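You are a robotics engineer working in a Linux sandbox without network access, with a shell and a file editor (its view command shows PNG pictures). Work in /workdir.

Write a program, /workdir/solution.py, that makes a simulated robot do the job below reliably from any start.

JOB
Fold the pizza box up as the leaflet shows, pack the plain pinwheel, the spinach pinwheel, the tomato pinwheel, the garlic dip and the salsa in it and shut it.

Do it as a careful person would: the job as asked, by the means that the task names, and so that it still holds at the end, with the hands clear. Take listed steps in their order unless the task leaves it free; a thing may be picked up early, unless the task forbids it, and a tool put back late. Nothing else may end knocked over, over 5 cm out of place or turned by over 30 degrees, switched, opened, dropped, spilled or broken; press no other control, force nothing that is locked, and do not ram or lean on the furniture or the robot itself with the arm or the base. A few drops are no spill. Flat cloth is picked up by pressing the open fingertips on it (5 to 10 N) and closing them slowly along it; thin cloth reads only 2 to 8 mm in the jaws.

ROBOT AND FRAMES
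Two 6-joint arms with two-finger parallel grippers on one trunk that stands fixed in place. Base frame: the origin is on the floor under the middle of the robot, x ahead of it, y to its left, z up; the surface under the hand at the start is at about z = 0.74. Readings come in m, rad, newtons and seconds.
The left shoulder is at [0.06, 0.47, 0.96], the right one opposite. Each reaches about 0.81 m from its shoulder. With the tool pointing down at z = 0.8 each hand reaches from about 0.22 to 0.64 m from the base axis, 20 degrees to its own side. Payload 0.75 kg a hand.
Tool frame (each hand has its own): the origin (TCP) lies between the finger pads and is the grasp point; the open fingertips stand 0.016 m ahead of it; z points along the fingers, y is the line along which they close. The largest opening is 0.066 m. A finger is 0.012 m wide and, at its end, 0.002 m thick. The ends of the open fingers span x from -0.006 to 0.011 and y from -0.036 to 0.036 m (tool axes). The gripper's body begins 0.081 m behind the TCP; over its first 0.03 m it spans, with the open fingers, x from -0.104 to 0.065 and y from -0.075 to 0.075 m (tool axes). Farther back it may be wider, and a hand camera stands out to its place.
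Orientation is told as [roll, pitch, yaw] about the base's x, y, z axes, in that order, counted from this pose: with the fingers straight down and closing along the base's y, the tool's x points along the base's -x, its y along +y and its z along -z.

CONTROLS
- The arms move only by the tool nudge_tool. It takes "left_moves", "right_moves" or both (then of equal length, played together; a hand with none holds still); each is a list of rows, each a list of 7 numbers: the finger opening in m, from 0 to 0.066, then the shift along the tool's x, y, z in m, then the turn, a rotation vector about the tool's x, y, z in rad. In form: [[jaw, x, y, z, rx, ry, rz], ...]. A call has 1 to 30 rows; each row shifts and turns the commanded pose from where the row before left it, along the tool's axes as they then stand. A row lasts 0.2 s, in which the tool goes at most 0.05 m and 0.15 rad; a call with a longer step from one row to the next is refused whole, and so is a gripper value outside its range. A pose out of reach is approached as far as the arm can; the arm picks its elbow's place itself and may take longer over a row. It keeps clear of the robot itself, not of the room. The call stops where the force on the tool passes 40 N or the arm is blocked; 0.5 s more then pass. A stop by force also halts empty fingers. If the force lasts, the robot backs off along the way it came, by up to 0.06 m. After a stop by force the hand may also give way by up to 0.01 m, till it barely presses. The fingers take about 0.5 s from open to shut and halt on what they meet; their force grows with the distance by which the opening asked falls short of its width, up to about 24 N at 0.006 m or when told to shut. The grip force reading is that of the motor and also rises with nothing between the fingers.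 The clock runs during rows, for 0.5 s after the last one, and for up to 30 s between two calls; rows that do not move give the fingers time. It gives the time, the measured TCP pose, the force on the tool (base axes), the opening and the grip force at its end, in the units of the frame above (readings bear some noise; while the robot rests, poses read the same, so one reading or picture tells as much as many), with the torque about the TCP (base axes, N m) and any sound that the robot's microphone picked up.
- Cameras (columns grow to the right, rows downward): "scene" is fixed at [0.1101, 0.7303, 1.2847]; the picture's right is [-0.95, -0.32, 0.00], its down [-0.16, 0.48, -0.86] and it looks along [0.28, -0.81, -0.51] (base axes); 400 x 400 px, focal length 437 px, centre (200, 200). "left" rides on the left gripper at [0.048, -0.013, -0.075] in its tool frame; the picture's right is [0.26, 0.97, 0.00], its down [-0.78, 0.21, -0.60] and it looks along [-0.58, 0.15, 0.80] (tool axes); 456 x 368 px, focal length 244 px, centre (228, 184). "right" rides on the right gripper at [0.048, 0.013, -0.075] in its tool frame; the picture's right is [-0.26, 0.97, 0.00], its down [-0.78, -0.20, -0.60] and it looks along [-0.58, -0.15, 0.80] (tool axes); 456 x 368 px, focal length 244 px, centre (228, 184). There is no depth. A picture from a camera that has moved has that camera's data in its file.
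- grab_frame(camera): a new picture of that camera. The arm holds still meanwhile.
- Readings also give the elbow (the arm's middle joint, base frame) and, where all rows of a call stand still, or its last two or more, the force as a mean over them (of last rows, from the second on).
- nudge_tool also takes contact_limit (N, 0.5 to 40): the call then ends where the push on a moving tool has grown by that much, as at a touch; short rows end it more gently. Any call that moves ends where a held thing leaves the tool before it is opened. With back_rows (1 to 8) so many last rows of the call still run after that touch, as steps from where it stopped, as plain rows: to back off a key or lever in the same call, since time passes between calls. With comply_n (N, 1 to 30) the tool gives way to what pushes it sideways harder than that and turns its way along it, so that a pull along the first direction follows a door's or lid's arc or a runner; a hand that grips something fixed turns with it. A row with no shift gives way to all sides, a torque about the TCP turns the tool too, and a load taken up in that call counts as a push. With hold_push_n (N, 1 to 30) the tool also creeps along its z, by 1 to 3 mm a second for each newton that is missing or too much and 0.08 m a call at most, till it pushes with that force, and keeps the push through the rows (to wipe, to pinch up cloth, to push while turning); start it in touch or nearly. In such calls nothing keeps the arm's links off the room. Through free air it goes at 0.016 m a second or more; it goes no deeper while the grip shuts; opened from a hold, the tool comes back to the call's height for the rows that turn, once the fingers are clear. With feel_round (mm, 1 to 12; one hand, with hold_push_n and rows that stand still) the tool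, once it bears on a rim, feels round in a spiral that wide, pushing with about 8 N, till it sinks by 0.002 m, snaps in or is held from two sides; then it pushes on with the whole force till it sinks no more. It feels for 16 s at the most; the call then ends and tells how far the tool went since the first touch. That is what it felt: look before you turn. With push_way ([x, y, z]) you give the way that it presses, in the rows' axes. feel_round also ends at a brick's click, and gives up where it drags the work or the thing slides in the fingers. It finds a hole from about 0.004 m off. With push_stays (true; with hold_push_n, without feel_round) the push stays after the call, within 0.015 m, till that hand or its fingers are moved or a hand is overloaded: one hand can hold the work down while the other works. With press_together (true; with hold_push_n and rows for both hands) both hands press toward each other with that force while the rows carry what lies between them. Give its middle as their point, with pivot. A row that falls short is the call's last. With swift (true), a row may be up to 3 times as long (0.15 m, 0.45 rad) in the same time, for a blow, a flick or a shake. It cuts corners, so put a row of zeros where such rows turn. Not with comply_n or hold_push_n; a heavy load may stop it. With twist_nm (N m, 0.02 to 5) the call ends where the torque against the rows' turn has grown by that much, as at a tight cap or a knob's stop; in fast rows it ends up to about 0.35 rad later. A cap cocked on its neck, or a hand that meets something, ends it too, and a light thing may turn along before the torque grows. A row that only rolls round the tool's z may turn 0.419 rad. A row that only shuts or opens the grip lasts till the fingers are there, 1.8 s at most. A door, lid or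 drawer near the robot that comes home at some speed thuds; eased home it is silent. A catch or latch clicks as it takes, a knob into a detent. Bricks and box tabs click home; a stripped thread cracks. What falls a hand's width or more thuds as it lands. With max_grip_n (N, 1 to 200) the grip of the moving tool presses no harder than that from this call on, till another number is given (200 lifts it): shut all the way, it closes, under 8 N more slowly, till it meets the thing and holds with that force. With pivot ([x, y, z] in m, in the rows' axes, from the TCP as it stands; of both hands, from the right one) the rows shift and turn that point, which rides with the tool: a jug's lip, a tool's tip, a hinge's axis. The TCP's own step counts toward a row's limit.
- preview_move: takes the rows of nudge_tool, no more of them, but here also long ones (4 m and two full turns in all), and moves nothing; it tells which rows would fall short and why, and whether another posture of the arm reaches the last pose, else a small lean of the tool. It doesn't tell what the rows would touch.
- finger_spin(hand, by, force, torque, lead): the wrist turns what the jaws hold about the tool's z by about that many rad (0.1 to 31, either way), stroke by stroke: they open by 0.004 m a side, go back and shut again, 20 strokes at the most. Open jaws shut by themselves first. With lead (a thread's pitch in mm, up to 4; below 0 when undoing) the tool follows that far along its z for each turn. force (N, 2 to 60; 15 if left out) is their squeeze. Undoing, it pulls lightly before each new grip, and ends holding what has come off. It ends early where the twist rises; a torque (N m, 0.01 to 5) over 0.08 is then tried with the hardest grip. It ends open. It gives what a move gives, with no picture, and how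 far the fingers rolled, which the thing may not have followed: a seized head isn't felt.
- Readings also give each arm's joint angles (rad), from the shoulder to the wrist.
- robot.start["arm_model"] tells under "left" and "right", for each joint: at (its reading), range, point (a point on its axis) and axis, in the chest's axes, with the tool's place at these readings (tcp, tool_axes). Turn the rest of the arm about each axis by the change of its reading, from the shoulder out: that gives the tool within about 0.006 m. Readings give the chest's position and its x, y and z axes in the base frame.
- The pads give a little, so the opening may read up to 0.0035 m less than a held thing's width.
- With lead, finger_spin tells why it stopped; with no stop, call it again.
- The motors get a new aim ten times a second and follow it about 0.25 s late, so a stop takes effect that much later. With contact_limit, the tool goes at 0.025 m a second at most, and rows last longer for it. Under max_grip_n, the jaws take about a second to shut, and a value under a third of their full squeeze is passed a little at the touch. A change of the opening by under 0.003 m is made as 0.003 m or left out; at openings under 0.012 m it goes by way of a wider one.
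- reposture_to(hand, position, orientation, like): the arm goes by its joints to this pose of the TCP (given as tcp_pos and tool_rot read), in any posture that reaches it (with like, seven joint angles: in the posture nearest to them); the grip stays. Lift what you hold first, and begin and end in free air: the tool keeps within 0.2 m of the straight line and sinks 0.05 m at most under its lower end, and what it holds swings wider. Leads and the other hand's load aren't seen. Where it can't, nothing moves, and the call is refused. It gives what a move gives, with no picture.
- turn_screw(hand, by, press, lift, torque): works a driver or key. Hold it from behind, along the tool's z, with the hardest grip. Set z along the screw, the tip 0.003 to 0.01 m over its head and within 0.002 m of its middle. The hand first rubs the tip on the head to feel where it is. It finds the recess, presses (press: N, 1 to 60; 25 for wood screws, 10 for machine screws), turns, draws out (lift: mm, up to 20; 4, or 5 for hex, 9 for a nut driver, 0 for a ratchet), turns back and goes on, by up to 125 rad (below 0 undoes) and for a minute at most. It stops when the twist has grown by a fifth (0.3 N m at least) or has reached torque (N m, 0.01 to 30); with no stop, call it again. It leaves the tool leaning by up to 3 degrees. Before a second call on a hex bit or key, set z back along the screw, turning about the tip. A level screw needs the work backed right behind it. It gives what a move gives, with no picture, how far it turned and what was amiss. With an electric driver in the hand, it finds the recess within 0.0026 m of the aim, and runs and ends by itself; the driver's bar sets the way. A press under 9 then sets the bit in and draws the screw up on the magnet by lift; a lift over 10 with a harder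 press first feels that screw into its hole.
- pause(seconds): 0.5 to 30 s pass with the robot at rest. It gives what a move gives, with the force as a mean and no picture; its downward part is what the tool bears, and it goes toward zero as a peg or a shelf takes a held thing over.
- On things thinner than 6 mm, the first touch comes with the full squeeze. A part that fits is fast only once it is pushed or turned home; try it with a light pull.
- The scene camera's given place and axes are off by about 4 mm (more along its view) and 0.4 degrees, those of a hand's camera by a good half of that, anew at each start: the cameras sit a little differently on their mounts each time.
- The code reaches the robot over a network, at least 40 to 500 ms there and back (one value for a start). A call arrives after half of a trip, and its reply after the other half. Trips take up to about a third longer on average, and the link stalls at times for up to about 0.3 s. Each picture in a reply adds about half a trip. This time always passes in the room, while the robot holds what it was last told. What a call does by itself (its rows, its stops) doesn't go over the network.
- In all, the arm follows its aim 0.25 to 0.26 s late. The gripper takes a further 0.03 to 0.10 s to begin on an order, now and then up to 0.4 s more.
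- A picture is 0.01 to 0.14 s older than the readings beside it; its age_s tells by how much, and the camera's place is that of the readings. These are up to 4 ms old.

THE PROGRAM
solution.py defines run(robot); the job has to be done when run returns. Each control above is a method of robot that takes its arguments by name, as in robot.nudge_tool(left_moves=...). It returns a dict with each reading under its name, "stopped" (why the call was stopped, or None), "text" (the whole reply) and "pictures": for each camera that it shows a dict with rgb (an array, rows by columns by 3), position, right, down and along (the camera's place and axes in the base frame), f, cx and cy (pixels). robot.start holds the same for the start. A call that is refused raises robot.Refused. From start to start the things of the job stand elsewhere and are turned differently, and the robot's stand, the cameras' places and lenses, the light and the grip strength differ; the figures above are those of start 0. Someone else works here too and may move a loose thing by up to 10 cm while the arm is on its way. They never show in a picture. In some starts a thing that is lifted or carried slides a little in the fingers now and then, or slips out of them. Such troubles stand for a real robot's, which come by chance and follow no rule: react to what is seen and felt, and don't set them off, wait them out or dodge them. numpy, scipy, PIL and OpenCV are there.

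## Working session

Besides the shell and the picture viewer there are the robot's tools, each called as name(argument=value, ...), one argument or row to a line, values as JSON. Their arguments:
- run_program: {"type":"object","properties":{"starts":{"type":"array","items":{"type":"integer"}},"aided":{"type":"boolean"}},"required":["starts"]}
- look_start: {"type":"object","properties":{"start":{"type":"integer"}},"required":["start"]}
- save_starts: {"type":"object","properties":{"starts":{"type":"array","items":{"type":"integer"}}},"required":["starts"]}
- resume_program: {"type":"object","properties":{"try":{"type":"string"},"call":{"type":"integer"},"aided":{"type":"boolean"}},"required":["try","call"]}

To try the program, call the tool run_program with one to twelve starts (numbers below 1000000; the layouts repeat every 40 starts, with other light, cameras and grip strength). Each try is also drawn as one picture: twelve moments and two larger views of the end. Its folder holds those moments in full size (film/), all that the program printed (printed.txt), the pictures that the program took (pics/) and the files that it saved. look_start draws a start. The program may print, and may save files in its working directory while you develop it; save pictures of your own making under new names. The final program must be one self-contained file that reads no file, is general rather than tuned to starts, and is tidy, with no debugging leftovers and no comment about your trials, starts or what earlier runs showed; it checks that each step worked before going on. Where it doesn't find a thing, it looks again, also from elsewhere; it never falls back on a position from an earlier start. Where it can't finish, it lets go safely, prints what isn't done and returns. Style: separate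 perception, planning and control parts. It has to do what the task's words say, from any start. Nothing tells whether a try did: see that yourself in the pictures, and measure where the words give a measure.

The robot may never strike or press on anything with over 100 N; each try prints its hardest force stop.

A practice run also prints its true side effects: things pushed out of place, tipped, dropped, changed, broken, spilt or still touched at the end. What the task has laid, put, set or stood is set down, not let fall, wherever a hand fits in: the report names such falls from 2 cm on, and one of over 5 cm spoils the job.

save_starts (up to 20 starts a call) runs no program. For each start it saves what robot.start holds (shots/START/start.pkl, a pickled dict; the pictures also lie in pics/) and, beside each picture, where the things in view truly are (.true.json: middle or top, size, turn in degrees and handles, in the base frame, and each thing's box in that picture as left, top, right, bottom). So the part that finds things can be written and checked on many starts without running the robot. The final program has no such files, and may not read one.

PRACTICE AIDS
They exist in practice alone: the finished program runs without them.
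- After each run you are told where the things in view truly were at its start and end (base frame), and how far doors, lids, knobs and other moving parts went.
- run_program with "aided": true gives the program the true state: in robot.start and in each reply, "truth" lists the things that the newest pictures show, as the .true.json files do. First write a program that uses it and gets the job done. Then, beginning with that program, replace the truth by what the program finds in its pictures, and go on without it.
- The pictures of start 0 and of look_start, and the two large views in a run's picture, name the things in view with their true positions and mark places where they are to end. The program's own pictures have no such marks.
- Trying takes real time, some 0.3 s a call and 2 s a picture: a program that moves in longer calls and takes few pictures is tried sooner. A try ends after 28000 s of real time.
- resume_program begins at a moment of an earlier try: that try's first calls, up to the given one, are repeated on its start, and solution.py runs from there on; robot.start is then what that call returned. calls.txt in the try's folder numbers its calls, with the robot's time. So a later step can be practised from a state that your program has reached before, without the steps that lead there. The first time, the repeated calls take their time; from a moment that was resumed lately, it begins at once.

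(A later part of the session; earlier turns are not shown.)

```bash
cd /workdir && cat src/c_plan2.py src/c_plan3.py
```

```text
# ---- what a hand does to the box -----------------------------------------------------
# Each function here turns some choices and the box as it is into a Plan.

class Plan:
    """One hand's moves for one action, in named parts. `contact` is the hand's pose when it takes
    hold of `panel`, `result` is the box as it should be afterwards, and `close` are solids that
    the fingers may come within a few millimetres of."""

    def __init__(self, hand, panel, contact, result, close=(), **parts):
        self.hand, self.panel, self.contact, self.result, self.parts = hand, panel, contact, result, parts
        self.close = close
        self.start = next(iter(parts.values()))[0]
        self.jaw = max(step.jaw or 0 for part in parts.values() for step in part)

    def __getitem__(self, part):
        return self.parts[part]


def sprung_back(angle):
    """The angle that a crease keeps when it has been held at `angle` for some seconds."""
    return float(np.clip(0.64 * (angle - 11.5), 0, 85))


def edge_lift(name, flip, along, box):
    """One finger presses the card down just inside a crease while the other drags the panel's edge up."""
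    crease, angle, length = box.crease(name), box.angles[name], PANELS[name].length
    inner = max(-12, length - 62.3)
    width, level = length * np.cos(np.radians(angle)) - inner, -1.8
    first = level if angle < 5 else 1

    def at(up, lean, opening, jaw=None, newtons=0):
        return Step(at_crease(crease, inner, along, up + CARD / 2, 90 + lean, flip, offset=opening / 2),
                    jaw, down(newtons, flip * 10))

    return Plan("right", name, at(0, level, OPEN).pose, box.bent({name: angle + 12}),
                near=[at(55, level, OPEN, OPEN), at(8 + length * np.sin(np.radians(angle)), level, OPEN)],
                press=[at(4, level, OPEN), at(0, level, OPEN), at(0, level, OPEN, None, 11), at(0, level, OPEN, None, 22)]
                + ([at(0, first, width + 3, width + 3, 22)] if angle >= 5 else []),
                shut=[at(0, first, width, 0, 22)],
                work=[at(0, lean, width, None, 22 - lean / 3.5) for lean in (*steps(first, 12, 2), *steps(12, 42, 3.5))],
                leave=[at(1, 25, OPEN, OPEN), at(35, 17, OPEN)])


def squeeze_up(name, flip, along, box):
    """One finger presses the floor down while the other pushes a slanting wall upright; both then bend it further."""
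    crease = box.crease(name)

    def at(up, jaw, newtons=0):
        return Step(at_crease(crease, -10, along, up + CARD / 2, 90, flip, offset=jaw / 2), jaw, down(newtons, flip * jaw / 3))

    def held(angle):
        return Step(shift(z=np.interp(angle, (90, 110), (4, 18))) @ on_panel(crease, angle, 4, along, flip))

    return Plan("right", name, at(0, OPEN).pose, box.bent({name: 57}),
                near=[at(70, OPEN), at(12, OPEN), at(0, OPEN), at(0, OPEN, 10), at(0, OPEN, 20)],
                shut=[at(0, jaw, 20) for jaw in steps(OPEN, 16, 5)] + [at(1, 16), held(90)._replace(jaw=0)],
                work=[held(angle) for angle in (*steps(90, 132, 4), *steps(132, 90, 7))],
                leave=[at(2, 50), at(70, OPEN)])


Grasp = namedtuple("Grasp", "panel out along flip skew angle", defaults=(0.0, None))
SCOOP = 47
DOUBLE_WALL = 6.9


def handling(grasp, course, box, push=FREE):
    """The right hand pinches a panel, which thereby takes the grasp's angle if it has one, and
    leads the box through the shapes of a course: there, and back to where the card is slack."""
    name, extra = grasp.panel, DOUBLE_WALL * (grasp.panel == "front wall")
    grip = shift(z=extra / 2) @ on_panel(np.eye(4), 0, grasp.out, grasp.along, grasp.flip, grasp.skew)
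    held = box if grasp.angle is None else box.bent({name: grasp.angle})
    there, back, result = course(held)
    contact = held.frame(name) @ grip
    if grasp.angle == SCOOP:
        length = PANELS[name].length
        near = [Step(at_crease(box.crease(name), out, grasp.along, up, 50, grasp.flip, grasp.skew, offset=-15), 30)
                for out, up in ((length + 38, 50), (length + 9, 8), (length - 15, 4))] + [Step(contact, 12)]
        result = result.bent({name: max(box.angles[name], sprung_back(SCOOP))})
    else:
        entry = pose(contact[:3, :3], (box.frame(name) @ grip)[:3, 3])
        near = [Step(entry @ shift(z=-70), 38 + extra, box=box), Step(entry), Step(contact, 15 + extra)]
    there = [Step(shape.frame(name) @ grip, None, push * min(1, k / 3), shape) for k, shape in enumerate(there)]
    back = [Step(shape.frame(name) @ grip, None, push * (1 - k / len(back)), shape) for k, shape in enumerate(back, 1)]
    last = (there + back)[-1].pose
    return Plan("right", name, contact, result, near=near, work=there, back=back,
                leave=[Step(last, 28 + extra), Step(last @ shift(z=-55))])


def morph(box, angles, most=5):
    """The shapes on the way from a box's own angles to some others."""
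    widest = max(abs(angle - box.angles[name]) for name, angle in angles.items())
    return [box.bent({name: box.angles[name] + k * (angle - box.angles[name]) for name, angle in angles.items()})
            for k in steps(0, 1, most / max(widest, 1e-6))]


def slide(place, box):
    shapes = [box.placed(blend(box.floor, place, k)) for k in steps(0, 1, 0.1)]
    return shapes, [], shapes[-1]


def bend(tops, box):
    slack = {name: max(sprung_back(top - 4), min(box.angles[name], top + 11.5)) for name, top in tops.items()}
    return morph(box, tops), morph(box.bent(tops), slack, 8), box.bent(slack)


def tip(name, top, slack, box):
    """The box is tipped up about one of the floor's creases, whose panel stays on the table."""
    crease = box.crease(name)

    def shape(tilt, angle):
        return box.bent({name: angle}).placed(crease @ turn(Y, tilt) @ inverse(crease) @ box.floor)

    return ([shape(tilt, max(tilt, box.angles[name])) for tilt in steps(0, top, 4)],
            [shape(tilt, max(tilt, slack)) for tilt in steps(top, 0, 5)], box.bent({name: slack}))


def hold_down(hand, spot, lean, heading, jaw, box, newtons=21):
    """Both fingertips press on a spot of the box; the hand's back leans to the side `heading` degrees from the box's u."""
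    contact = box.floor @ shift(*spot) @ turn(Z, heading + 180) @ turn(Y, -lean) @ DOWN @ shift(x=-8.2 if lean else 0)
    return Plan(hand, "floor", contact, box,
                near=[Step(shift(z=75) @ contact, jaw, box=box), Step(shift(z=12) @ contact), Step(contact, box=box),
                      Step(contact, None, down(newtons / 2)), Step(contact, None, down(newtons))],
                leave=[Step(contact, None, down(newtons * k)) for k in (0.6, 0.3, 0)]
                + [Step(shift(z=z) @ contact) for z in (3, 7)] + [Step(shift(z=30) @ contact @ shift(z=-60))])


def drag(spot, lean, heading, place, box):
    """Both fingertips press on the card and take it along over the table."""
    hold = hold_down("right", spot, lean, heading, OPEN, box, 16)
    poses = [shape.floor @ inverse(box.floor) @ hold.contact for shape in slide(place, box)[0]]
    return Plan("right", "floor", hold.contact, box.placed(place), near=hold["near"],
                work=[Step(T, None, down(16)) for T in poses], leave=[Step(poses[-1]), Step(shift(z=60) @ poses[-1])])


ROLLED = {"front wall": 89.5, "wall top": 86, "inner wall": 94}
UPRIGHT = {f"{side} {part}": 89.5 for side in SIDES for part in ("side", "front ear")}


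def roll_over(along, flip, skew, box):
    """One finger pushes the front wall up and the inner wall over, presses close to the crease till
    the ears have drawn the sides upright, and takes the inner wall down. The other finger has come to
    lie outside the front wall by then, and both squeeze the tabs along the floor into their slots."""
    crease, (wall0, top0, inner0) = box.crease("front wall"), (box.angles[name] for name in ROLLED)
    curl0 = top0 + inner0

    def place(x, z, rise, jaw, lean, push):
        return Step(at_crease(crease, x, along, z, rise, flip, lean, offset=jaw / 2), jaw, push)

    def at(wall, curl, out, newtons=0.0, away=0.0):
        bent = max(inner0 + min(13, (curl - curl0) / 2), curl - 95)
        shape = box.bent({"front wall": wall, "wall top": curl - bent, "inner wall": bent})
        inner, heading = inverse(crease) @ shape.frame("inner wall"), wall + curl
        x, _, z = apply(inner, np.array([out, 0, -CARD / 2 - away - np.interp(heading, (90, 150), (7, 2))]) * MM) / MM
        rise = np.interp(heading, (60, 140, 180, 205, 230), (48, 55, 68, 78, 90))
        behind = np.interp(heading, (120, 190, 220), (14, 9, 2.5)) + 49 * np.cos(np.radians(wall))
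        jaw = np.clip((behind - x) / np.sin(np.radians(rise)), 4, OPEN)
        level = np.interp(heading, (150, 165, 200, 225), (1, 0, 0.5, 0))
        return place(x, z, rise, jaw, skew * np.interp(heading, (60, 200), (0.3, 1)),
                     pushing(crease[:3, :3] @ inner[:3, 2] * newtons * [level, level, 1], flip * jaw / 2))

    bow = max(20, curl0 + 10)
    rising = [at(wall0 + k * (91 - wall0), curl0 + k * (bow - curl0), 37, 5 * k * k) for k in steps(0, 1, 0.1)]
    sinking = [place(-36, z, 90, 38, skew, down(newtons, flip * 19)) for z, newtons in ((14, 5), (7, 4), (3.5, 4))]
    shut = [place(2 - jaw, 3.5, 90, jaw, skew, down(2, flip * jaw / 2)) for jaw in steps(38, 9, 4)]
    return Plan("left", "inner wall", at(wall0, curl0, 37).pose, box.bent({**ROLLED, **UPRIGHT}),
                near=[at(wall0, curl0, out, 0, away) for out, away in ((80, 12), (48, 12), (37, 4))] + rising,
                work=[at(91, curl, 37, 5) for curl in steps(bow, max(bow, 62), 11)],
                press=[at(*mark) for mark in ((89, 70, 31, 7), (88, 78, 25, 9), (88, 86, 20, 11), (88, 94, 17, 13),
                                              (88, 100, 16, 15), (89, 104, 16, 15), (89, 104, 16, 15))],
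                curl=[at(*mark) for mark in ((89, 108, 22, 11), (89, 114, 28, 9), (89, 122, 33, 8), (89, 135, 37, 7))],
                sink=sinking, shut=shut,
                leave=[Step(shut[-1].pose), Step(shut[-1].pose, 30), Step(shut[-1].pose @ shift(z=-75))])


SHUT = {"back wall": 88.5, "lid": 92.5, "flap": 90, "far wing": 88, "near wing": 88}


def lid_push(shut, across, skew, box):
    """Both fingertips push the lid from behind: first at its far end, then near its crease, so
    that the back wall is upright before the lid bends over it. To `shut` it, they go on from there."""
    wall, lid = box.angles["back wall"], box.angles["lid"]

    def at(wall, lid, away=0.0, newtons=0.0):
        shape, slope = box.bent({"back wall": wall, "lid": lid}), wall + lid
        out = np.interp(slope, (40, 62, 85, 125, 165), (150, 110, 48, 55, 66))
        rise = np.interp(slope, (35, 62, 90, 130, 168), (8, 22, 42, 56, 62))
        x, _, z = apply(inverse(box.crease("back wall")) @ shape.frame("lid"), np.array([out, 0, -CARD / 2 - away]) * MM) / MM
        hand = at_crease(box.crease("back wall"), x, across, z, rise, 1, skew * np.cos(np.radians(rise))) @ turn(Z, -90)
        push = shape.frame("lid")[:3, 2] * newtons + box.floor[:3, 1] * min(newtons, 3) * 0.3
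        return Step(hand @ shift(x=1.3), 50, pushing(push), shape)

    upright, near = max(lid, 20), [Step(at(wall, lid, 12).pose @ shift(z=-50), 50, box=box), at(wall, lid, 12)]
    work = [at(wall + k * (91 - wall), lid + k * (upright - lid), newtons=2 * k) for k in steps(0, 1, 0.07)]
    if shut:
        return Plan("right", "lid", at(wall, lid).pose, box.bent(SHUT), near=near,
                    work=work + [at(90, angle, newtons=np.interp(angle, (30, 70), (2, 4))) for angle in steps(upright, 72, 3)],
                    enter=[at(90, 77, newtons=5), at(90, 82, newtons=7)], sink=[at(90, 86, newtons=8)],
                    home=[at(90, 90, newtons=9), at(90, 90, newtons=20)],
                    leave=[at(90, 90, newtons=newtons) for newtons in (12, 6, 3, 0, 0)]
                    + [at(90, 90, away) for away in (2, 4, 7, 11, 30)] + [Step(at(90, 90, 70).pose @ shift(z=-40))])
    rest = {"back wall": 41, "lid": max(lid, 10)}
    back = [at(91 + k * (rest["back wall"] - 91), upright + k * (rest["lid"] - upright)) for k in steps(0, 1, 0.1)]
    return Plan("right", "lid", at(wall, lid).pose, box.bent(rest), near=near, work=work, back=back,
                leave=[Step(back[-1].pose @ shift(z=-60))])


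CARRY_HEIGHT = 70


def round_disc(foot, heading, lean):
    """The left hand with its pads on either side of a disc; its fingers point `heading` degrees off the way from its shoulder."""
    above = pose(position=foot + Z * (HEIGHT / 2 + 3) * MM)
    return above @ turn(Z, heading) @ pose(leaning("left", foot, lean)[:3, :3]) @ shift(*-HELD)


def walls(box):
    return box_blocks(box, CARD / 2)[1:]


def pick_up(heading, lean, beside, foot, box):
    """The left hand takes a disc from between other things."""
    contact = round_disc(foot, heading, lean)
    above = shift(z=CARRY_HEIGHT) @ contact
    in_box = np.abs(apply(inverse(box.floor), foot)[:2]).max() < 0.1
    way_in = [above @ shift(z=-25), shift(z=35) @ contact] if in_box else [contact @ shift(z=-70), contact @ shift(z=-25)]
    return Plan("left", "floor", contact, box, beside + walls(box),
                near=[Step(way_in[0], OPEN), Step(way_in[1]), Step(contact)], leave=[Step(above)])


def set_down(spot, heading, lean, beside, box):
    """The left hand lowers the disc that it holds onto a spot of the box's floor."""
    contact = round_disc(apply(box.floor, np.array([*spot, CARD / 2]) * MM), heading, lean)
    above = shift(z=CARRY_HEIGHT) @ contact
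    return Plan("left", "floor", contact, box, beside + walls(box),
                near=[Step(above), Step(shift(z=30) @ contact), Step(contact)], leave=[Step(contact, 58), Step(above)])


def flap_tuck(across, lean, box):
    """The left fingertips keep the box from sliding away, and later push the flap in over the front wall."""
    def at(v, z, newtons=0.0):
        hand = box.floor @ shift(across, v, z) @ turn(Z, -90) @ turn(Y, -lean) @ DOWN @ shift(x=1.3)
        return Step(hand, 44, pushing(-box.floor[:3, 1] * newtons))

    return Plan("left", "floor", at(88, 61).pose, box,
                near=[at(160, 95), at(114, 42), at(105, 40)],
                work=[at(115, 42), at(115, 61), at(102, 61), at(93, 61, 1), at(85, 61, 2)],
                ease=[at(93, 61, 1)], leave=[at(118, 64), at(165, 105)])


# ---- the ways in which each action may be done, the best first -------------------------

FLIPS = (1, -1)
ALONG_WALL = (0, -35, 35, -65, 65)


def lifting(name):
    return Action([partial(edge_lift, name, flip, along) for along in ((0,) if "ear" in name else ALONG_WALL) for flip in FLIPS])


def squeezing(name):
    return Action([partial(squeeze_up, name, flip, along) for along in ALONG_WALL for flip in FLIPS])


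def pinching(grasps, course, holds=(), push=FREE):
    return Action([partial(handling, grasp, course, push=push) for grasp in grasps], holds)


def slanting_ear_grasps(side):
    s = SIDES[side]
    return [Grasp(side + " back ear", 40, 4 * s, flip, skew * s, SCOOP) for skew in (12, 3, 22) for flip in FLIPS]


def wall_grasps(name, angle=None, out=27, aside=55):
    return [Grasp(name, out, along, flip, skew, angle) for skew in (0, -18, 18) for along in (0, -aside, aside) for flip in FLIPS]


def floor_holds():
    """The left hand keeps the box in place."""
    return [partial(hold_down, "left", (u, v, CARD / 2), lean, heading, OPEN) for u, v, lean, heading in (
        (0, 10, 32, 100), (0, 20, 38, 115), (-30, 38, 32, 90), (40, 36, 37, 98), (-25, 20, 38, 112), (45, 22, 39, 112))]


def tilting(side):
    """A slanting ear serves as a handle to give its side a first bend."""
    return pinching(slanting_ear_grasps(side), partial(bend, {side + " side": 50}))


def overbending(name):
    if "wing" in name:
        return pinching(wall_grasps(name, 84, 26, 30), partial(bend, {name: 147}), floor_holds())
    return pinching(wall_grasps(name, 84, 33), partial(bend, {name: 146}))


def rolling(ear):
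    up = SIDES[ear.split()[0]] * (1 if "back" in ear else -1)
    return pinching([Grasp(ear, 36, 4 * up, flip, skew * up) for skew in (90, 78, 102) for flip in FLIPS],
                    partial(bend, {ear: 150}), floor_holds() if "back" in ear else ())


def tipping_forward():
    grasps = [Grasp(side + " side", 30, -along * SIDES[side], flip, -skew * SIDES[side])
              for side in ("near", "far") for skew in (35, 45) for along in (65, 35) for flip in FLIPS]
    holds = [partial(hold_down, "left", (0, 135, CARD / 2), lean, heading, 14) for lean in (30, 37) for heading in (100, 120)]
    return pinching(grasps, partial(tip, "front wall", 52, 26), holds)


def rolling_over():
    return Action([partial(roll_over, along, flip, skew) for skew in (15, 27) for along in (15, 40) for flip in FLIPS],
                  [partial(hold_down, "right", (u, -35, CARD / 2), lean, -90, OPEN) for lean in (34, 26) for u in (0, 30)])


def seating_tabs(u):
    return Action([partial(hold_down, "right", (u, 98, 52), lean, heading, OPEN, newtons=26) for lean in (0, 15) for heading in (-90, 90)])


def pressing_lid():
    return Action([partial(hold_down, "right", (0, v, 49), lean, -90, OPEN, newtons=18) for v in (45, 20) for lean in (10, 22, 32)])


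def tipping_back():
    return pinching(wall_grasps("front wall"), partial(tip, "back wall", 84, 29), push=down(7))


def raising_wing(wing):
    s = SIDES[wing.split()[0]]
    return pinching([Grasp(wing, 22, -54 * s, flip, -skew * s) for skew in (65, 78, 90) for flip in FLIPS],
                    partial(bend, {wing: 118}), floor_holds())


def raising_flap():
    return pinching([Grasp("flap", 20, along, flip, skew) for skew in (0, -15, 15) for along in (0, -35, 35) for flip in FLIPS],
                    partial(bend, {"flap": 146}), floor_holds())


def pushing_lid(shut=False):
    tucks = [partial(flap_tuck, across, lean) for lean in (36, 41) for across in (0, -30)]
    return Action([partial(lid_push, shut, across, skew) for skew in (0, -20, 20) for across in (0, -30, 30)],
                  tucks if shut else floor_holds())


SPOTS = [(39, -30), (-40, -36), (-3, 7), (38, 46), (-40, 48)]
SPARE_SPOTS = [(u, v) for v in range(-56, 57, 14) for u in range(-56, 57, 14)]
PACKING_LEANS = 30, 22, 37, 14, 44


def setting_down(spot, leans=PACKING_LEANS, beside=()):
    return Action([partial(set_down, spot, heading, lean, list(beside)) for lean in leans for heading in (-26, -13, -40, 0, 20)])


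def picking_up(foot, lean, beside):
    return Action([partial(pick_up, heading, lean + more, beside, foot) for more in (0, -8, 8, -15, 15)
                   for heading in (-25, 0, 25, -50, 50, -75, 75)])


def ferrying(room, foot, others, tray, box):
    """How to take up the disc at `foot` and how to set it down on a free spot in the box, at about the same lean."""
    beside, best, takes = [disc_block(place, 0) for place in others] + rim_blocks(tray), (-3, None, None), {}
    taken = [apply(inverse(box.floor), place)[:2] / MM for place in others]

    def free(spots):
        return [spot for spot in spots if all(np.linalg.norm(spot - place) > 2 * RADIUS + 2 for place in taken)]

    for spots, enough in ((free(SPOTS), 6), (free(SPARE_SPOTS), 0)):
        for spot, lean in itertools.product(spots, PACKING_LEANS):
            if best[0] >= enough:
                break
            spare, put, _ = room.choose(setting_down(spot, [lean], beside), box, best[0])
            if put:
                takes[lean] = takes.get(lean) or room.choose(picking_up(foot, lean, beside), box)
                best = max(best, (min(spare, takes[lean][0]), takes[lean][1], put), key=lambda way: way[0])
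    if not best[1]:
        raise Trouble("there is no room for the hand")
    return partial(pick_up, *best[1].args[:-1]), best[2]


def carrying(box, place):
    grasps = wall_grasps("front wall") if box.angles["inner wall"] > 80 else []
    for side in SIDES:
        if box.angles[side + " side"] > 55:
            grasps += wall_grasps(side + " side", max(84, box.angles[side + " side"]))
        elif box.angles[side + " back ear"] > 12:
            grasps += slanting_ear_grasps(side)
    return pinching(grasps, partial(slide, place))


def dragging(box, place):
    return Action([partial(drag, (u, v, CARD / 2), lean, heading, place)
                   for v in (-90, -170, 0) for u in (0, 50, -50) for lean, heading in ((0, -90), (20, -120))])
```

```bash
cd /workdir && cat src/e_work.py src/d_arm.py; cat dev/harness.py
```

```text
class Workplace:
    """Both arms with what is known about the room: goes to places and looks at things."""

    def __init__(self, robot):
        self.tracker = Tracker(robot.start)
        self.arms = {hand: Arm(robot, hand, self.tracker) for hand in SIGN}
        self.left, self.right = self.arms["left"], self.arms["right"]
        self.left.partner, self.right.partner = self.right, self.left
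        self.room = Room(self.tracker, self.arms)
        self.tray, self.view, self.goods = None, None, {}

    @property
    def box(self):
        return self.tracker.box

    @property
    def clicks(self):
        return self.left.clicks + self.right.clicks

    def go(self, arm, goal, jaw=OPEN):
        """Through free air to a pose or a posture."""
        q = goal if np.ndim(goal) == 1 else self.tracker.joints_for(arm.hand, goal)
        if q is None:
            raise Trouble(f"the {arm.hand} hand cannot reach")
        arm.anchor()
        jaw = 0 if arm.loaded else jaw
        if not arm.swing(self.room.route(arm.hand, q, max(jaw, arm.width)), jaw):
            raise Trouble(f"the {arm.hand} arm was stopped on its way")

    def park(self, arm):
        rest = pose(position=(0.29, -0.52 * SIGN[arm.hand], 1.06)) @ DOWN
        if np.linalg.norm((arm.pose - rest)[:3, 3]) > 0.03:
            self.go(arm, rest)

    def look(self, arm, search=0.0):
        sight = arm.sight()
        verdict = self.tracker.correct(sight, search)
        self.view = self.tracker.camera(arm.hand, arm.q, arm.heading), sight.picture
        return verdict

    def look_at(self, arm, target, distances, like=DOWN, spread=30):
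        """Takes the nearest of some viewpoints of a place."""
        views = self.room.viewpoints(arm.hand, np.asarray(target), like, distances, spread, 8)
        views = views or self.room.viewpoints(arm.hand, np.asarray(target), like, (0.15, 0.55), 80, 4)
        if not views:
            raise Trouble(f"the {arm.hand} hand finds nowhere to look from")
        self.go(arm, min(views, key=lambda q: travel(q, arm.q)))

    def find_box(self, arm, within=0.13):
        """Looks for the box from high up, wherever it has got to."""
        for attempt in range(6):
            self.look_at(arm, apply(self.box.floor, (0, self.room.random.uniform(-0.08, 0.05), 0)), (0.34, 0.46),
                         spread=20 + 10 * attempt)
            if self.look(arm, within) == FITS and self.tracker.last.matched > 300:
                return
        raise Trouble("the box is not to be seen")

    def study(self, arm, spots, measures, within, distances=(0.14, 0.3), tries=4, decide=False):
        """Looks at some spots, given as hand poses, till the doubt about some measures is small."""
        for attempt in range(tries):
            views = [q for T in spots for q in self.room.viewpoints(
                arm.hand, T[:3, 3], T, distances, 45 + 10 * attempt, 40 // len(spots))]
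            if not views:
                distances = (distances[0], distances[1] + 0.1)
                continue
            self.go(arm, min(views, key=lambda q: np.log(self.tracker.doubt(measures, arm.hand, q) + within / 2)
                             + 0.25 * travel(q, arm.q)))
            verdict = self.look(arm)
            if verdict == DIFFERS and self.look(arm, 0.05) != FITS:
                self.find_box(arm)
            elif verdict == FITS and self.tracker.doubt(measures) < within and not (decide and self.tracker.rival):
                return

    def check(self, arm, creases):
        """Looks how far some creases are bent."""
        places = [apply(self.box.frame(name), PANELS[name].outline.mean(0)) for name in creases]
        spots = [leaning(arm.hand, place, 15) @ turn(Z, roll) for place in places for roll in (-70, 0, 70)]
        self.study(arm, spots, self.tracker.bends(creases), 1.5, decide=True)

    def in_box(self, place, edge=72):
        return np.abs(apply(inverse(self.box.floor), place)[:2]).max() < edge * MM

    def _ground(self, place):
        if self.in_box(place, 97):
            return TABLE + CARD * MM
        return TABLE + TRAY_FLOOR * MM * (np.abs(apply(inverse(self.tray), place) / MM) < TRAY / 2)[:2].all()

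    def spot(self, middle, within):
        """Notes where the left camera shows goods round a place, and returns their names."""
        self.look(self.left)
        camera, picture = self.view
        found = name_discs(find_discs(camera, picture, middle, within), self.goods)
        for name, disc in found.items():
            self.goods[name] = camera.on_level(camera.pixels(disc.top), self._ground(disc.top) + HEIGHT * MM) - Z * HEIGHT * MM
        self.room.things["goods"] = [disc_block(foot, 10) for foot in self.goods.values()]
        return list(found)

    def seek(self, name, first):
        """Looks for one of the goods: at a likely place, then at the tray, the box and all round them."""
        tray, box = self.tray[:3, 3], self.box.floor[:3, 3]
        for attempt, place in enumerate([first, first, tray, box] + [tray, (tray + box) / 2, box] * 3):
            place = place + self.room.random.normal(0, 0.008 * attempt, 3) * [1, 1, 0]
            self.look_at(self.left, place, (0.22, 0.34), leaning("left", place, 5), 25 + 3 * attempt)
            if name in self.spot(place, 0.2):
                return
        self.goods.pop(name, None)
        raise Trouble(f"the {name} is not to be seen")

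    def survey(self):
        """Finds the blank and what stands round it, and learns the errors of both arms on the blank's outline."""
        right, left = self.right, self.left
        for arm in (right, left):
            arm.anchor()
        self.park(left)
        self.find_box(right, 0.2)
        self.room.things["unseen"] = [block(np.eye(4), (500, -900, 740), (900, 900, 1010), 0),
                                      block(np.eye(4), (150, 0, 740), (900, 900, 870), 0)]
        self._learn_arm(right, [(u, v) for u in (-120, 120) for v in (-260, -120, 100)], 3)
        leaflet = self._find(right, find_leaflet, (0.66, -0.2, 0.84), turn(Y, -50) @ DOWN, "leaflet")
        self.room.things["leaflet"] = [block(leaflet, -LEAFLET / 2 * [0, 1, 0], LEAFLET * [0, 0.5, 1] + [150, 0, 0], 14)]
        self.tracker.lookalikes += faces(leaflet, -LEAFLET / 2 * [0, 1, 0], LEAFLET * [0, 0.5, 1])
        self.room.things["unseen"] = [block(np.eye(4), (150, 0, 740), (900, 900, 870), 0)]
        self._learn_arm(right, [(u, v) for u in (-120, 120) for v in (-260, -120, 100)], 4)
        self.park(right)
        self._learn_arm(left, [(u, 150) for u in (-100, 0, 100)], 3, (0.28, 0.42))
        self.tray = self._find(left, find_tray, (0.44, 0.2, TABLE), DOWN, "tray")
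        self.room.things["tray"] = [block(self.tray, -TRAY / 2 * [1, 1, 0], TRAY / 2 + [0, 0, 19], 8)]
        self.look_at(left, (0.43, 0.42, TABLE), (0.36, 0.46))
        self.look(left)
        clutter = [(np.eye(4), (*spots.min(0) / MM, 740), (*spots.max(0) / MM, 855)) for spots in find_clutter(*self.view)]
        self.room.things["clutter"] = [block(*heap, 10) for heap in clutter]
        for thing in clutter + [(self.tray, -TRAY / 2 * [0.85, 0.8, 0], TRAY / 2 * [0.85, 0.8, 4])]:
            self.tracker.lookalikes += faces(*thing)
        del self.room.things["unseen"]
        self._learn_arm(left, [(u, 150) for u in (-100, 0, 100)], 4)

    def _learn_arm(self, arm, places, looks, distances=(0.14, 0.36)):
        spots = [leaning(arm.hand, apply(self.box.floor, np.array([u, v, 0]) * MM), 30) @ turn(X, lean) @ turn(Z, roll)
                 for (u, v), (lean, roll) in zip(itertools.cycle(places), itertools.product((-25, 25), (-100, 0, 100)))]
        misses = np.concatenate([self.tracker.misses(arm.hand, T, "floor") for T in spots])
        joints = np.degrees(np.eye(len(FIRST_SPREAD))[PART[arm.hand, "joints"]])
        self.study(arm, spots, np.r_[misses, joints], 0, distances, looks)

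    def _find(self, arm, finder, where, like, name):
        views = []
        for attempt in range(6):
            self.look_at(arm, where + self.room.random.normal(0, 0.02 * attempt, 3) * [1, 1, 0], (0.34, 0.48), like)
            self.look(arm)
            views.append(self.view)
            found = finder(views[-3:]) if len(views) > 1 else None
            if found is not None:
                return found
        raise Trouble(f"the {name} is not to be seen")


# ======================================================================================
# CONTROL
# ======================================================================================

STIFFNESS = np.array([43, 265, 227, 10.4, 37, 10.4])     # of the joints' servos, N m per rad
ROW_SHIFT, ROW_TURN, ROWS = 0.049, 0.148, 30


def servo_lag(hand, q):
    """How far the joints come to rest off their command: by their load, and either way by friction."""
    load = gravity_torques(hand, q)
    sag = np.array([-0.6, 0, 0, 1, 1.3, -1.3]) + load * [0, 3.2, 3, 16, 12, 0]
    friction = np.array([6, 3, 8.5, 3, 3, 6]) + np.abs(load) * [0, 1.6, 0, 0, 0, 0]
    return sag * 1e-3, friction * 1e-3


class Arm:
    """Moves one hand along true poses, making up for the servos' lag and the readings' errors."""

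    def __init__(self, robot, hand, tracker):
        self.robot, self.hand, self.tracker, self.clicks = robot, hand, tracker, 0
        self._read(robot.start)
        self._start_afresh()
        self.jaw, self.loaded, self.partner = min(OPEN, self.width), False, None

    def _read(self, reply):
        self.reply = reply
        rough = np.delete(reply[self.hand + "_joint angles"], 2)
        fine = arm_joints(self.hand, read_pose(reply, self.hand), rough)
        self.q = fine if fine is not None and np.abs(fine - rough).max() < 0.004 else rough
        self.width = reply[self.hand + "_width"] / MM
        self.squeeze = reply[self.hand + "_gripper_force"]

    def _call(self, control, **arguments):
        try:
            self._read(getattr(self.robot, control)(**arguments))
        except self.robot.Refused as refusal:
            if control == "nudge_tool":
                self._start_afresh()
            raise Trouble(f"the {self.hand} arm refused: {refusal}") from refusal
        self.clicks += str(self.reply.get("heard")).count("click")

    def _start_afresh(self):
        self.aim_q, self.heading, self.push = self.q, np.zeros(6), FREE
        self.trim, self.anchored = np.zeros(6), False
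        self.command = arm_chain(self.hand, self.q - servo_lag(self.hand, self.q)[0])[0] @ TIP_TO_TCP

    def _carry_on(self, reply):
        """A stop of the other hand has reset this one's command too, so it takes up its push again."""
        mark = self.aim_q, self.jaw, self.push
        self._read(reply)
        self._start_afresh()
        if mark[2].any():
            self._call("nudge_tool", **{self.hand + "_moves": self._rows_to(*mark)})

    @property
    def pose(self):
        return self.tracker.hand_pose(self.hand, self.q)

    @property
    def aim(self):
        return self.tracker.hand_pose(self.hand, self.aim_q)

    def _rows_to(self, q, jaw, push):
        self.heading = np.clip(self.heading + (q - self.aim_q) / 0.001, -1, 1)
        self.aim_q, self.jaw, self.push = q, jaw, push
        T, axes, points = arm_chain(self.hand, q)
        sag, friction = servo_lag(self.hand, q)
        torques = np.cross(axes, T[:3, 3] - points) @ push[0] + axes @ np.cross(T[:3, 1], push[1]) * MM
        lead = torques / STIFFNESS + friction * self.heading - sag + self.trim
        target = arm_chain(self.hand, q + lead)[0] @ TIP_TO_TCP
        whole = inverse(self.command) @ target
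        count = np.ceil(max(np.linalg.norm(whole[:3, 3]) / ROW_SHIFT,
                            np.linalg.norm(rotation_vector(whole)) / ROW_TURN, 1e-9))
        rows = []
        for left in range(int(count), 0, -1):
            step = blend(np.eye(4), inverse(self.command) @ target, 1 / left)
            rows.append([float(v) for v in (np.clip(jaw, 0, OPEN) * MM, *step[:3, 3], *rotation_vector(step))])
            self.command = self.command @ step
        self.command = target
        return rows

    def _play(self, marks, **options):
        """Goes through marks of (joints, jaw, push); True if it got to the last one."""
        done, rows = 0, []
        while done < len(marks) or rows:
            while done < len(marks) and len(rows) < ROWS:
                rows += [(done, row) for row in self._rows_to(*marks[done])]
                done += 1
            batch, rows = rows[:ROWS], rows[ROWS:]
            self._call("nudge_tool", **{self.hand + "_moves": [row for _, row in batch]}, **options)
            why = self.reply["stopped"]
            if why or any("out of reach" in key for key in self.reply):
                self._start_afresh()
                if why:
                    self.partner._carry_on(self.reply)
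                row = re.search(r"row (\d+)", why or "")
                if not (row and "left the tool" in why):
                    return False
                done, rows = batch[min(int(row[1]), len(batch)) - 1][0], []
        return True

    def follow(self, way, pace=1.0, **options):
        """Goes straight from each step's pose to the next; `pace` 1 is 0.1 m or 25 degrees a second."""
        marks, start = [(self.aim_q, self.jaw, self.push)], self.aim
        for step in way:
            q, jaw, push = marks[-1]
            whole = inverse(start) @ step.pose
            length = max(np.linalg.norm(whole[:3, 3]) / 0.02, np.linalg.norm(rotation_vector(whole)) / 0.087)
            for k in steps(0, 1, pace / max(length, 1e-6)):
                q = self.tracker.joints_for(self.hand, blend(start, step.pose, k), q)
                if q is None:
                    raise Trouble(f"the {self.hand} hand cannot reach")
                marks.append((q, jaw if step.jaw is None else jaw + k * (step.jaw - jaw),
                              push + k * (step.push - push)))
            start = step.pose
        return self._play(marks[1:], **options)

    def move(self, target=None, jaw=None, push=FREE, **options):
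        return self.follow([Step(self.aim if target is None else target, jaw, push)], **options)

    def swing(self, postures, jaw=None):
        """Goes through free air by the joints, from each posture to the next."""
        marks, start = [], self.aim_q
        self.trim = np.zeros(6)
        for posture in postures:
            travel = np.abs(posture - start) @ [0.5, 0.5, 0.4, 0.2, 0.2, 0]
            for k in steps(0, 1, min(0.045 / max(travel, 1e-6), 0.11 / max(np.abs(posture - start).max(), 1e-6))):
                marks.append((start + k * (posture - start), self.jaw if jaw is None else jaw, FREE))
            start = posture
        arrived = self._play(marks)
        self.anchored &= np.linalg.norm((self.pose - self.aim)[:3, 3]) < 0.012
        self.anchor()
        return arrived

    def anchor(self):
        """In free air, gives the robot an absolute command, from which the rows can then be counted."""
        if self.anchored:
            return
        with suppress(Trouble):
            self._call("reposture_to", hand=self.hand, position=self.command[:3, 3].tolist(),
                       orientation=Rotation.from_matrix((self.command @ DOWN)[:3, :3]).as_euler("xyz").tolist(),
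                       like=list(self.reply[self.hand + "_joint angles"]))
            self.anchored = True

    def settle(self, within=1.0):
        """In free air, coaxes the joints to their aims till the hand is that many millimetres off at most."""
        for _ in range(4):
            off = inverse(self.aim) @ self.pose
            if np.linalg.norm(off[:3, 3]) < within * MM and np.linalg.norm(rotation_vector(off)) < within * 0.008:
                return
            short = self.aim_q - self.q
            behind = np.abs(short) > 0.0008
            self.trim += np.where(behind & (short * self.heading > 0.5 * np.abs(short)), 0.8 * short, 0)
            self.heading = np.where(behind, np.sign(short), self.heading)
            self._play([(self.aim_q, self.jaw, FREE)])

    def insist(self, way, most):
        """Goes step by step, and adds the push that it takes to get to each, up to `most` newtons.
        Tells how far it has fallen short of the last one, in millimetres."""
        extra = short = np.zeros(3)
        for step in way:
            if not self.follow([step._replace(push=step.push + pushing(extra))]):
                raise Trouble(f"the {self.hand} hand was stopped")
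            T, axes, points = arm_chain(self.hand, self.q)
            levers, short = np.cross(axes, T[:3, 3] - points), (self.aim - self.pose)[:3, 3]
            extra = extra + 0.6 * np.linalg.solve(levers.T @ (levers / STIFFNESS[:, None]), short)
            extra *= min(1, most / np.linalg.norm(extra))
        return short / MM

    def grip(self, force=200, jaw=0.0):
        return self.move(jaw=jaw, push=self.push, max_grip_n=force)

    def wait(self, seconds):
        self._call("pause", seconds=seconds)

    def sight(self):
        rgb = self.robot.grab_frame(camera=self.hand)["pictures"][self.hand]["rgb"]
        return self.tracker.sight(self.hand, self.q, self.heading, self.width, rgb, self.loaded)


# ---- dev harness
import pickle,base64,time
np.set_printoptions(precision=1,suppress=True,linewidth=170)
LOG=[]; LIMIT=[1800]
class Enough(Exception): pass
def tname(n): return 'pizza box '+n.replace('far ','left ').replace('near ','right ').replace('wing','lid wing').replace('flap','lid flap')
SHORT={n:''.join(w[0] for w in n.split()).upper() for n in CREASES}; SHORT.update({'far wing':'FWi','near wing':'NWi','flap':'FL'})
class Spy:
    def __init__(s,robot,n=0):
        s.robot,s.start,s.Refused,s.n=robot,robot.start,robot.Refused,n; s.truth={}; s.seen=[]; s.note(robot.start)
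    def note(s,r):
        if r.get('truth') is not None:
            s.seen=[t['name'] for t in r['truth']]
            for t in r['truth']: s.truth[t['name']]=t
        s.t=r.get('t',getattr(s,'t',0))
        for k in r:
            if 'reach' in k or 'sound' in k or 'hear' in k or 'short' in k: print('   !!',s.n,k[:40],str(r[k])[:80])
        if r.get('stopped'): print('   STOP',s.n,r['stopped'][:120])
    def __getattr__(s,k):
        def f(**kw):
            if s.t>LIMIT[0]: raise Enough()
            r=getattr(s.robot,k)(**kw); s.n+=1; s.note(r); return r
        return f
def true_box(spy,old):
    ang={n:spy.truth[tname(n)]['now'] if tname(n) in spy.seen else old.angles[n] for n in CREASES}
    B=Box(np.eye(4),ang); P=[];Q=[]
    if 'pizza box' in spy.seen: P.append([0,0,0]);Q.append(spy.truth['pizza box']['centre'])
    F=B.frames()
    for n in CREASES:
        if tname(n) in spy.seen and all(tname(m) in spy.seen for m in lineage(n)[1:-1]) and 'ear' not in n and 'wing' not in n:
            P.append(F[n][:3,3]);Q.append(spy.truth[tname(n)]['pivot'])
    if not P: return Box(old.floor,ang)
    P,Q=np.array(P,float),np.array(Q); T=old.floor.copy(); b=spy.truth['pizza box']
    flat='pizza box' in spy.seen and b['tilt']==0 and b['centre'][2]<.7425
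    if 'pizza box' in spy.seen:
        y=np.radians(b['yaw']+180)
        if flat or abs(np.angle(np.exp(1j*(y-np.arctan2(T[1,0],T[0,0])))))>.05: T[:3,:3]=spin(Z*y)
    R=Rotation.align_vectors(np.r_[Q-Q.mean(0),T[:3,:3].T*.02],np.r_[P-P.mean(0),np.eye(3)*.02])[0].as_matrix()
    if flat: R=spin(Z*np.arctan2(R[1,0],R[0,0]))
    T=pose(R,Q.mean(0)-R@P.mean(0))
    if flat: T[2,3]=TABLE+CARD*MM/2
    return Box(T,ang)
ONLY=[]
def describe(B):
    e=Rotation.from_matrix(B.floor[:3,:3]).as_euler('xyz',degrees=True); p=B.floor[:3,3]*1e3
    return '[%.0f %.0f %.1fd'%(p[0],p[1],e[2])+(' z%.0f r%.0f p%.0f'%(p[2]-741.3,e[0],e[1]) if abs(e[:2]).max()>.5 or p[2]>743 else '')+'] '+' '.join('%s=%.0f'%(SHORT[n],a) for n,a in B.angles.items() if abs(a)>=2 and (not ONLY or SHORT[n] in ONLY))
def tips(A,B):
    T=inverse(B.floor)@A.pose
    return ' '.join('(%.0f %.0f %.1f)'%tuple(apply(T,[0,sg*A.width/2*MM,0])*1e3+[0,0,1.3]) for sg in((-1,1) if A.width>4 else (0,)))
TRUE=[Box(on_table(.35,-.15,0),{n:0 for n in CREASES})]
def truth():
    if SPY.truth: TRUE[0]=true_box(SPY,TRUE[0])
    return TRUE[0]
def rep(tag,A):
    B=truth()
    print(SPY.n,tag,A.hand[0],'w%.1f g%.0f'%(A.width,A.squeeze),tips(A,B if SPY.truth else A.tracker.box),describe(B) if SPY.truth else ''); return B
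def snap(cam='scene',tag=''):
    LOG.append(dict(kind='shot',tag=tag,cam=cam,pic=SPY.grab_frame(camera=cam)['pictures'][cam]))
def checkpoint(name,W):
    W.right.wait(.5)
    st=dict(n=SPY.n,truth=SPY.truth,true=TRUE[0],tracker={k:v for k,v in W.tracker.__dict__.items() if k not in('last','free_views')},things=W.room.things,
            W={k:v for k,v in W.__dict__.items() if k not in('tracker','arms','left','right','room','view')},
            arms={h:{k:v for k,v in a.__dict__.items() if k not in('robot','tracker','reply','partner')} for h,a in W.arms.items()})
    pickle.dump(plain(st),open(f'cp_{name}.pkl','wb'))
def plain(o):
    if isinstance(o,Box): return ('Box',o.floor,o.angles)
    if isinstance(o,dict): return {k:plain(v) for k,v in o.items()}
    return o
def unplain(o):
    if isinstance(o,tuple) and len(o)==3 and isinstance(o[0],str) and o[0]=='Box': return Box(*o[1:])
    if isinstance(o,dict): return {k:unplain(v) for k,v in o.items()}
    return o
def begin(robot,make):
    global SPY
    st=unplain(pickle.loads(base64.b64decode(RESUME))) if RESUME else None
    SPY=Spy(robot,st['n'] if st else 0)
    if st: SPY.start={**robot.start,'pictures':{h:dict(right=X,down=Y,along=Z,position=X,f=1,cx=1,cy=1,rgb=np.zeros((2,2,3))) for h in SIGN}}
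    W=make(SPY)
    if st:
        SPY.truth={**st['truth'],**SPY.truth}; TRUE[0]=st['true']
        W.tracker.__dict__.update(st['tracker']); W.room.things={k:[(*b,False)[:4] for b in t] for k,t in st['things'].items()}; W.__dict__.update(st['W'])
        if not W.tracker.lookalikes: W.tracker.lookalikes=[f for k,t in W.room.things.items() for b in t for f in faces(inverse(b[0]),-b[1]/MM,b[1]/MM)]
        for h,a in W.arms.items(): a.__dict__.update({k:v for k,v in st['arms'][h].items() if k!='lost'})
    return W
def savelog(): pickle.dump(LOG,open('log.pkl','wb'))
_play=Arm._play
def play(s,rows,**o):
    if not rows: return True
    m=min(joint_margin(r[0]) for r in rows)
    if m<.02: print('   LIMIT',np.degrees(min((r[0] for r in rows),key=joint_margin)))
    ok=_play(s,rows,**o); LOG.append(dict(kind='move',hand=s.hand,n=SPY.n,q=s.q,aim=s.aim_q,heading=s.heading,trim=s.trim.copy(),push=s.push,rows=len(rows),err=(s.pose-s.aim)[:3,3]*1e3,f=s.reply[s.hand+'_force'])); return ok
Arm._play=play
_sight=Tracker.sight
def sight(s,*a): SPY.shot=a; return _sight(s,*a)
Tracker.sight=sight
_correct=Tracker.correct
QUIET=[False]
def correct(s,si,search=0.):
    x,P,rv=s.state.copy(),s.covariance.copy(),dict(s.rival); t=time.process_time(); v=_correct(s,si,search); t=time.process_time()-t; B=truth(); E=s._box(s.last.state)
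    d=inverse(B.floor)@E.floor
    bad=' '.join('%s=%.0f%+.0f~%.0f'%(SHORT[n],B.angles[n],E.angles[n]-B.angles[n],s.doubt(s.bends([n]))) for n in CREASES if abs(E.angles[n]-B.angles[n])>2.5)
    tag='%s %s%s m%.0f s%.1f z%.0f'%(si.hand[0],v[:4],'*' if search else '',s.last.matched,s.last.stray,s.last.surprise)+(' err %.0f %.0f %.1fd %s'%(*(E.floor-B.floor)[:2,3]*1e3,np.degrees(np.arctan2(d[1,0],d[0,0])),bad) if SPY.truth else ' '+describe(E))
    if not QUIET[0] or v!=FITS: print(SPY.n,'  #%d'%sum(l['kind']=='shot' for l in LOG),tag)
    LOG.append(dict(kind='shot',tag=tag,cam=si.hand,args=SPY.shot[:4],pic=dict(rgb=SPY.shot[4]),x=x,P=P.astype('f8'),search=search,alike=s.lookalikes,rival=rv,fit=s.last.state.copy(),white=s.white[si.hand],mount=s.mount[si.hand],lens=s.lens[si.hand],floor=B.floor,angles=B.angles,n=SPY.n,cpu=t,
                    truth={n:SPY.truth[n] for n in SPY.seen if 'pizza' not in n}))
    return v
Tracker.correct=correct
TALK=[True]; FINE=[99]
def lead(arm,way,**o):
    n=FINE[0] if len(way)>8 else 99
    for k in range(0,max(len(way),1),n):
        ok=arm.follow(way[k:k+n],**o)
        if TALK[0] and way: rep('   .',arm)
        if not ok: break
    if not ok: raise Trouble(f"the {arm.hand} hand was stopped")
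Hands.lead=staticmethod(lead)
_doing=Hands.doing
def doing(s,action,slip,creases,or_else=()):
    sp,o,h=s.room.choose(action,s.box)
    def nm(o): return o and o.func.__name__+str([tuple(a) if isinstance(a,Grasp) else a.func.__name__ if isinstance(a,partial) else a for a in o.args if not isinstance(a,np.ndarray)]).replace("'","").replace('right, ','')
    print(SPY.n,'==',nm(o),nm(h) or '','spare %.0f t=%.0f'%(sp,SPY.t),describe(truth()) if SPY.truth and not TALK[0] else ''); return _doing(s,action,slip,creases,or_else)
Hands.doing=doing
_insist=Arm.insist
def insist(s,way,most):
    f=s.follow
    def follow(w,**o):
        r=f(w,**o); TALK[0] and rep('   i e%.0f,%.0f,%.0f F%.0f,%.0f,%.0f'%(*(s.aim-s.pose)[:3,3]*1e3,*s.push[0]),s); return r
    s.follow=follow
    try: return _insist(s,way,most)
    finally: del s.follow
Arm.insist=insist
_print=print; OUT=open('out.txt','w')
def print(*a): _print(*a,file=OUT,flush=True)

def goods(W):
    B=truth(); o=[]
    for n in GOODS:
        t=SPY.truth.get(n)
        if t:
            c=np.array(t['centre']); l=apply(inverse(B.floor),c)*1e3
            o.append('%s'%n[:2]+('[%.0f %.0f %.0f]'%(*l[:2],c[2]*1e3-740) if abs(l[:2]).max()<100 else '(%.0f %.0f %.0f)'%(*c[:2]*1e3,c[2]*1e3-740))+(' tilt%.0f'%t['tilt'] if t['tilt'] else ''))
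    return ' '.join(o)
_name_discs=name_discs
def name_discs(discs,known):
    f=_name_discs(discs,known); SPY.discs=discs,f; return f
_spot=Workplace.spot
def spot(s,*a):
    r=_spot(s,*a); d,f=SPY.discs; LOG[-1]['discs']=[tuple(x) for x in d]
    if not QUIET[0] or TALK[0]: print(SPY.n,'  spot',' '.join('%s%.2f'%(n[:2],f[n].roundness)+('(%.0f,%.0f)'%tuple((s.goods[n]-SPY.truth[n]['centre'])[:2]*1e3) if n in SPY.truth else '') for n in r),'| other',' '.join('%.2f'%x.roundness for x in d if not any(x is y for y in f.values()) and x.roundness>.5))
    return r
Workplace.spot=spot
_ferry=Hands.ferry
def ferry(s,n,b):
    print(SPY.n,'== ferry',n,'t=%.0f'%SPY.t)
    try: return _ferry(s,n,b)
    finally: print('    ',goods(s))
Hands.ferry=ferry
_held=Hands._feel_for
def held(s,n):
    if TALK[0] and n in SPY.truth: print('     held w%.1f g%.1f'%(s.left.width,s.left.squeeze),np.round(apply(inverse(s.left.pose),SPY.truth[n]['centre'])*1e3),'tilt',SPY.truth[n]['tilt'],'z%.0f'%(SPY.truth[n]['centre'][2]*1e3-740))
    return _held(s,n)
Hands._feel_for=held
```

```bash
cd /workdir && for s in 5 13 16; do echo "=== $s"; grep -v "^[0-9]*   #" runs/063_start$s/out.txt | tail -n 14 | cut -c1-260; done
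```

```text
=== 5
120 == edge_lift[far back ear, 1, 0]  spare 14 t=308 [366 -199 0.3d] NS=83 NBE=-3
133 == handling[(far back ear, 40, 4, 1, 12, 47), bend]  spare 14 t=331 [366 -186 -0.7d] FBE=15 NS=83 NBE=-3
143 == edge_lift[far side, 1, 0]  spare 14 t=361 [365 -177 1.2d] FS=20 FBE=22 NS=83 NBE=-3
154 == edge_lift[far side, 1, 0]  spare 14 t=386 [355 -177 1.3d] FS=27 FBE=22 NS=83 NBE=-3
164 == squeeze_up[far side, 1, 0]  spare 14 t=414 [342 -177 0.5d] FS=32 FBE=22 NS=83 NBE=-3
   STOP 168 stopped in row 11 (right hand): the held thing left the tool; the commanded pose is now the measured one
175 == handling[(far side, 33, 0, 1, 0, 84), bend]  spare 14 t=441 [343 -177 0.6d] FS=57 FBE=22 NS=83 NBE=-3
186 DONE a t=476 [346 -177 1.1d] FS=85 FBE=-3 NS=83 NBE=-2 
187 == handling[(far front ear, 36, -4, -1, -102, None), bend]  spare 14 t=479 [346 -177 1.1d] FS=85 FBE=-3 NS=83 NBE=-2
198 == handling[(near front ear, 36, 4, -1, 90, None), bend]  spare 3 t=517 [368 -189 10.1d] FS=84 FFE=77 FBE=-3 NS=83 NBE=-2
219 DONE b t=576 [363 -191 7.6d] FS=84 FFE=77 FBE=-3 NS=82 NFE=83 NBE=-2 
264 == handling[(far side, 27, 0, 1, 0, 84), slide]  spare 14 t=651 [363 -191 7.6d] FS=84 FFE=77 FBE=-3 NS=82 NFE=83 NBE=-2
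272 == handling[(near side, 30, 65, 1, 45, None), tip] hold_down[left, (0, 135, 1.3), 30, 100, 14] spare 14 t=669 [397 -125 0.0d] FS=84 FFE=77 FBE=-3 NS=82 NFE=83 NBE=-2
TROUBLE Trouble('could not roll the front wall over')
=== 13
roll the front wall over: there is no room for the hands; trying again
255 == None  spare -1000 t=738 [396 -244 10.9d] FW=27 FS=81 FFE=84 FBE=-3 NS=81 NFE=83 NBE=-3
roll the front wall over: there is no room for the hands; trying again
257 == None  spare -1000 t=770 [396 -244 10.9d] FW=27 FS=81 FFE=84 FBE=-3 NS=81 NFE=83 NBE=-3
roll the front wall over: there is no room for the hands; trying again
259 == None  spare -1000 t=802 [396 -244 11.0d] FW=27 FS=81 FFE=84 FBE=-3 NS=81 NFE=83 NBE=-3
roll the front wall over: there is no room for the hands; trying again
261 == None  spare -1000 t=834 [396 -244 10.9d] FW=27 FS=81 FFE=84 FBE=-3 NS=81 NFE=83 NBE=-3
roll the front wall over: there is no room for the hands; trying again
263 == None  spare -1000 t=865 [396 -244 10.9d] FW=27 FS=81 FFE=84 FBE=-3 NS=81 NFE=83 NBE=-3
roll the front wall over: there is no room for the hands; trying again
265 == None  spare -1000 t=898 [396 -244 10.9d] FW=27 FS=81 FFE=84 FBE=-3 NS=81 NFE=83 NBE=-3
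roll the front wall over: there is no room for the hands; trying again
TROUBLE Trouble('could not roll the front wall over')
=== 16
turn the near front ear in: the box is not where it was; trying again
215 == handling[(near front ear, 36, 4, -1, 90, None), bend]  spare 5 t=564 [348 -222 -4.8d] FS=80 FFE=81 FBE=-2 NS=84 NFE=-7 NBE=-3
turn the near front ear in: the box is not where it was; trying again
219 == handling[(near front ear, 36, 4, -1, 90, None), bend]  spare 5 t=572 [348 -222 -4.8d] FS=80 FFE=81 FBE=-2 NS=84 NFE=-7 NBE=-3
turn the near front ear in: the box is not where it was; trying again
223 == handling[(near front ear, 36, 4, -1, 90, None), bend]  spare 4 t=580 [348 -222 -4.8d] FS=80 FFE=81 FBE=-2 NS=84 NFE=-7 NBE=-3
turn the near front ear in: the box is not where it was; trying again
227 == handling[(near front ear, 36, 4, -1, 90, None), bend]  spare 5 t=586 [348 -222 -4.8d] FS=80 FFE=81 FBE=-2 NS=84 NFE=-7 NBE=-3
turn the near front ear in: the box is not where it was; trying again
231 == handling[(near front ear, 36, 4, -1, 90, None), bend]  spare 6 t=591 [348 -222 -4.7d] FS=80 FFE=81 FBE=-2 NS=84 NFE=-7 NBE=-3
turn the near front ear in: the box is not where it was; trying again
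235 == handling[(near front ear, 36, 4, -1, 90, None), bend]  spare 3 t=597 [348 -222 -4.7d] FS=80 FFE=81 FBE=-2 NS=84 NFE=-7 NBE=-3
turn the near front ear in: the box is not where it was; trying again
TROUBLE Trouble('could not turn the near front ear in')
```

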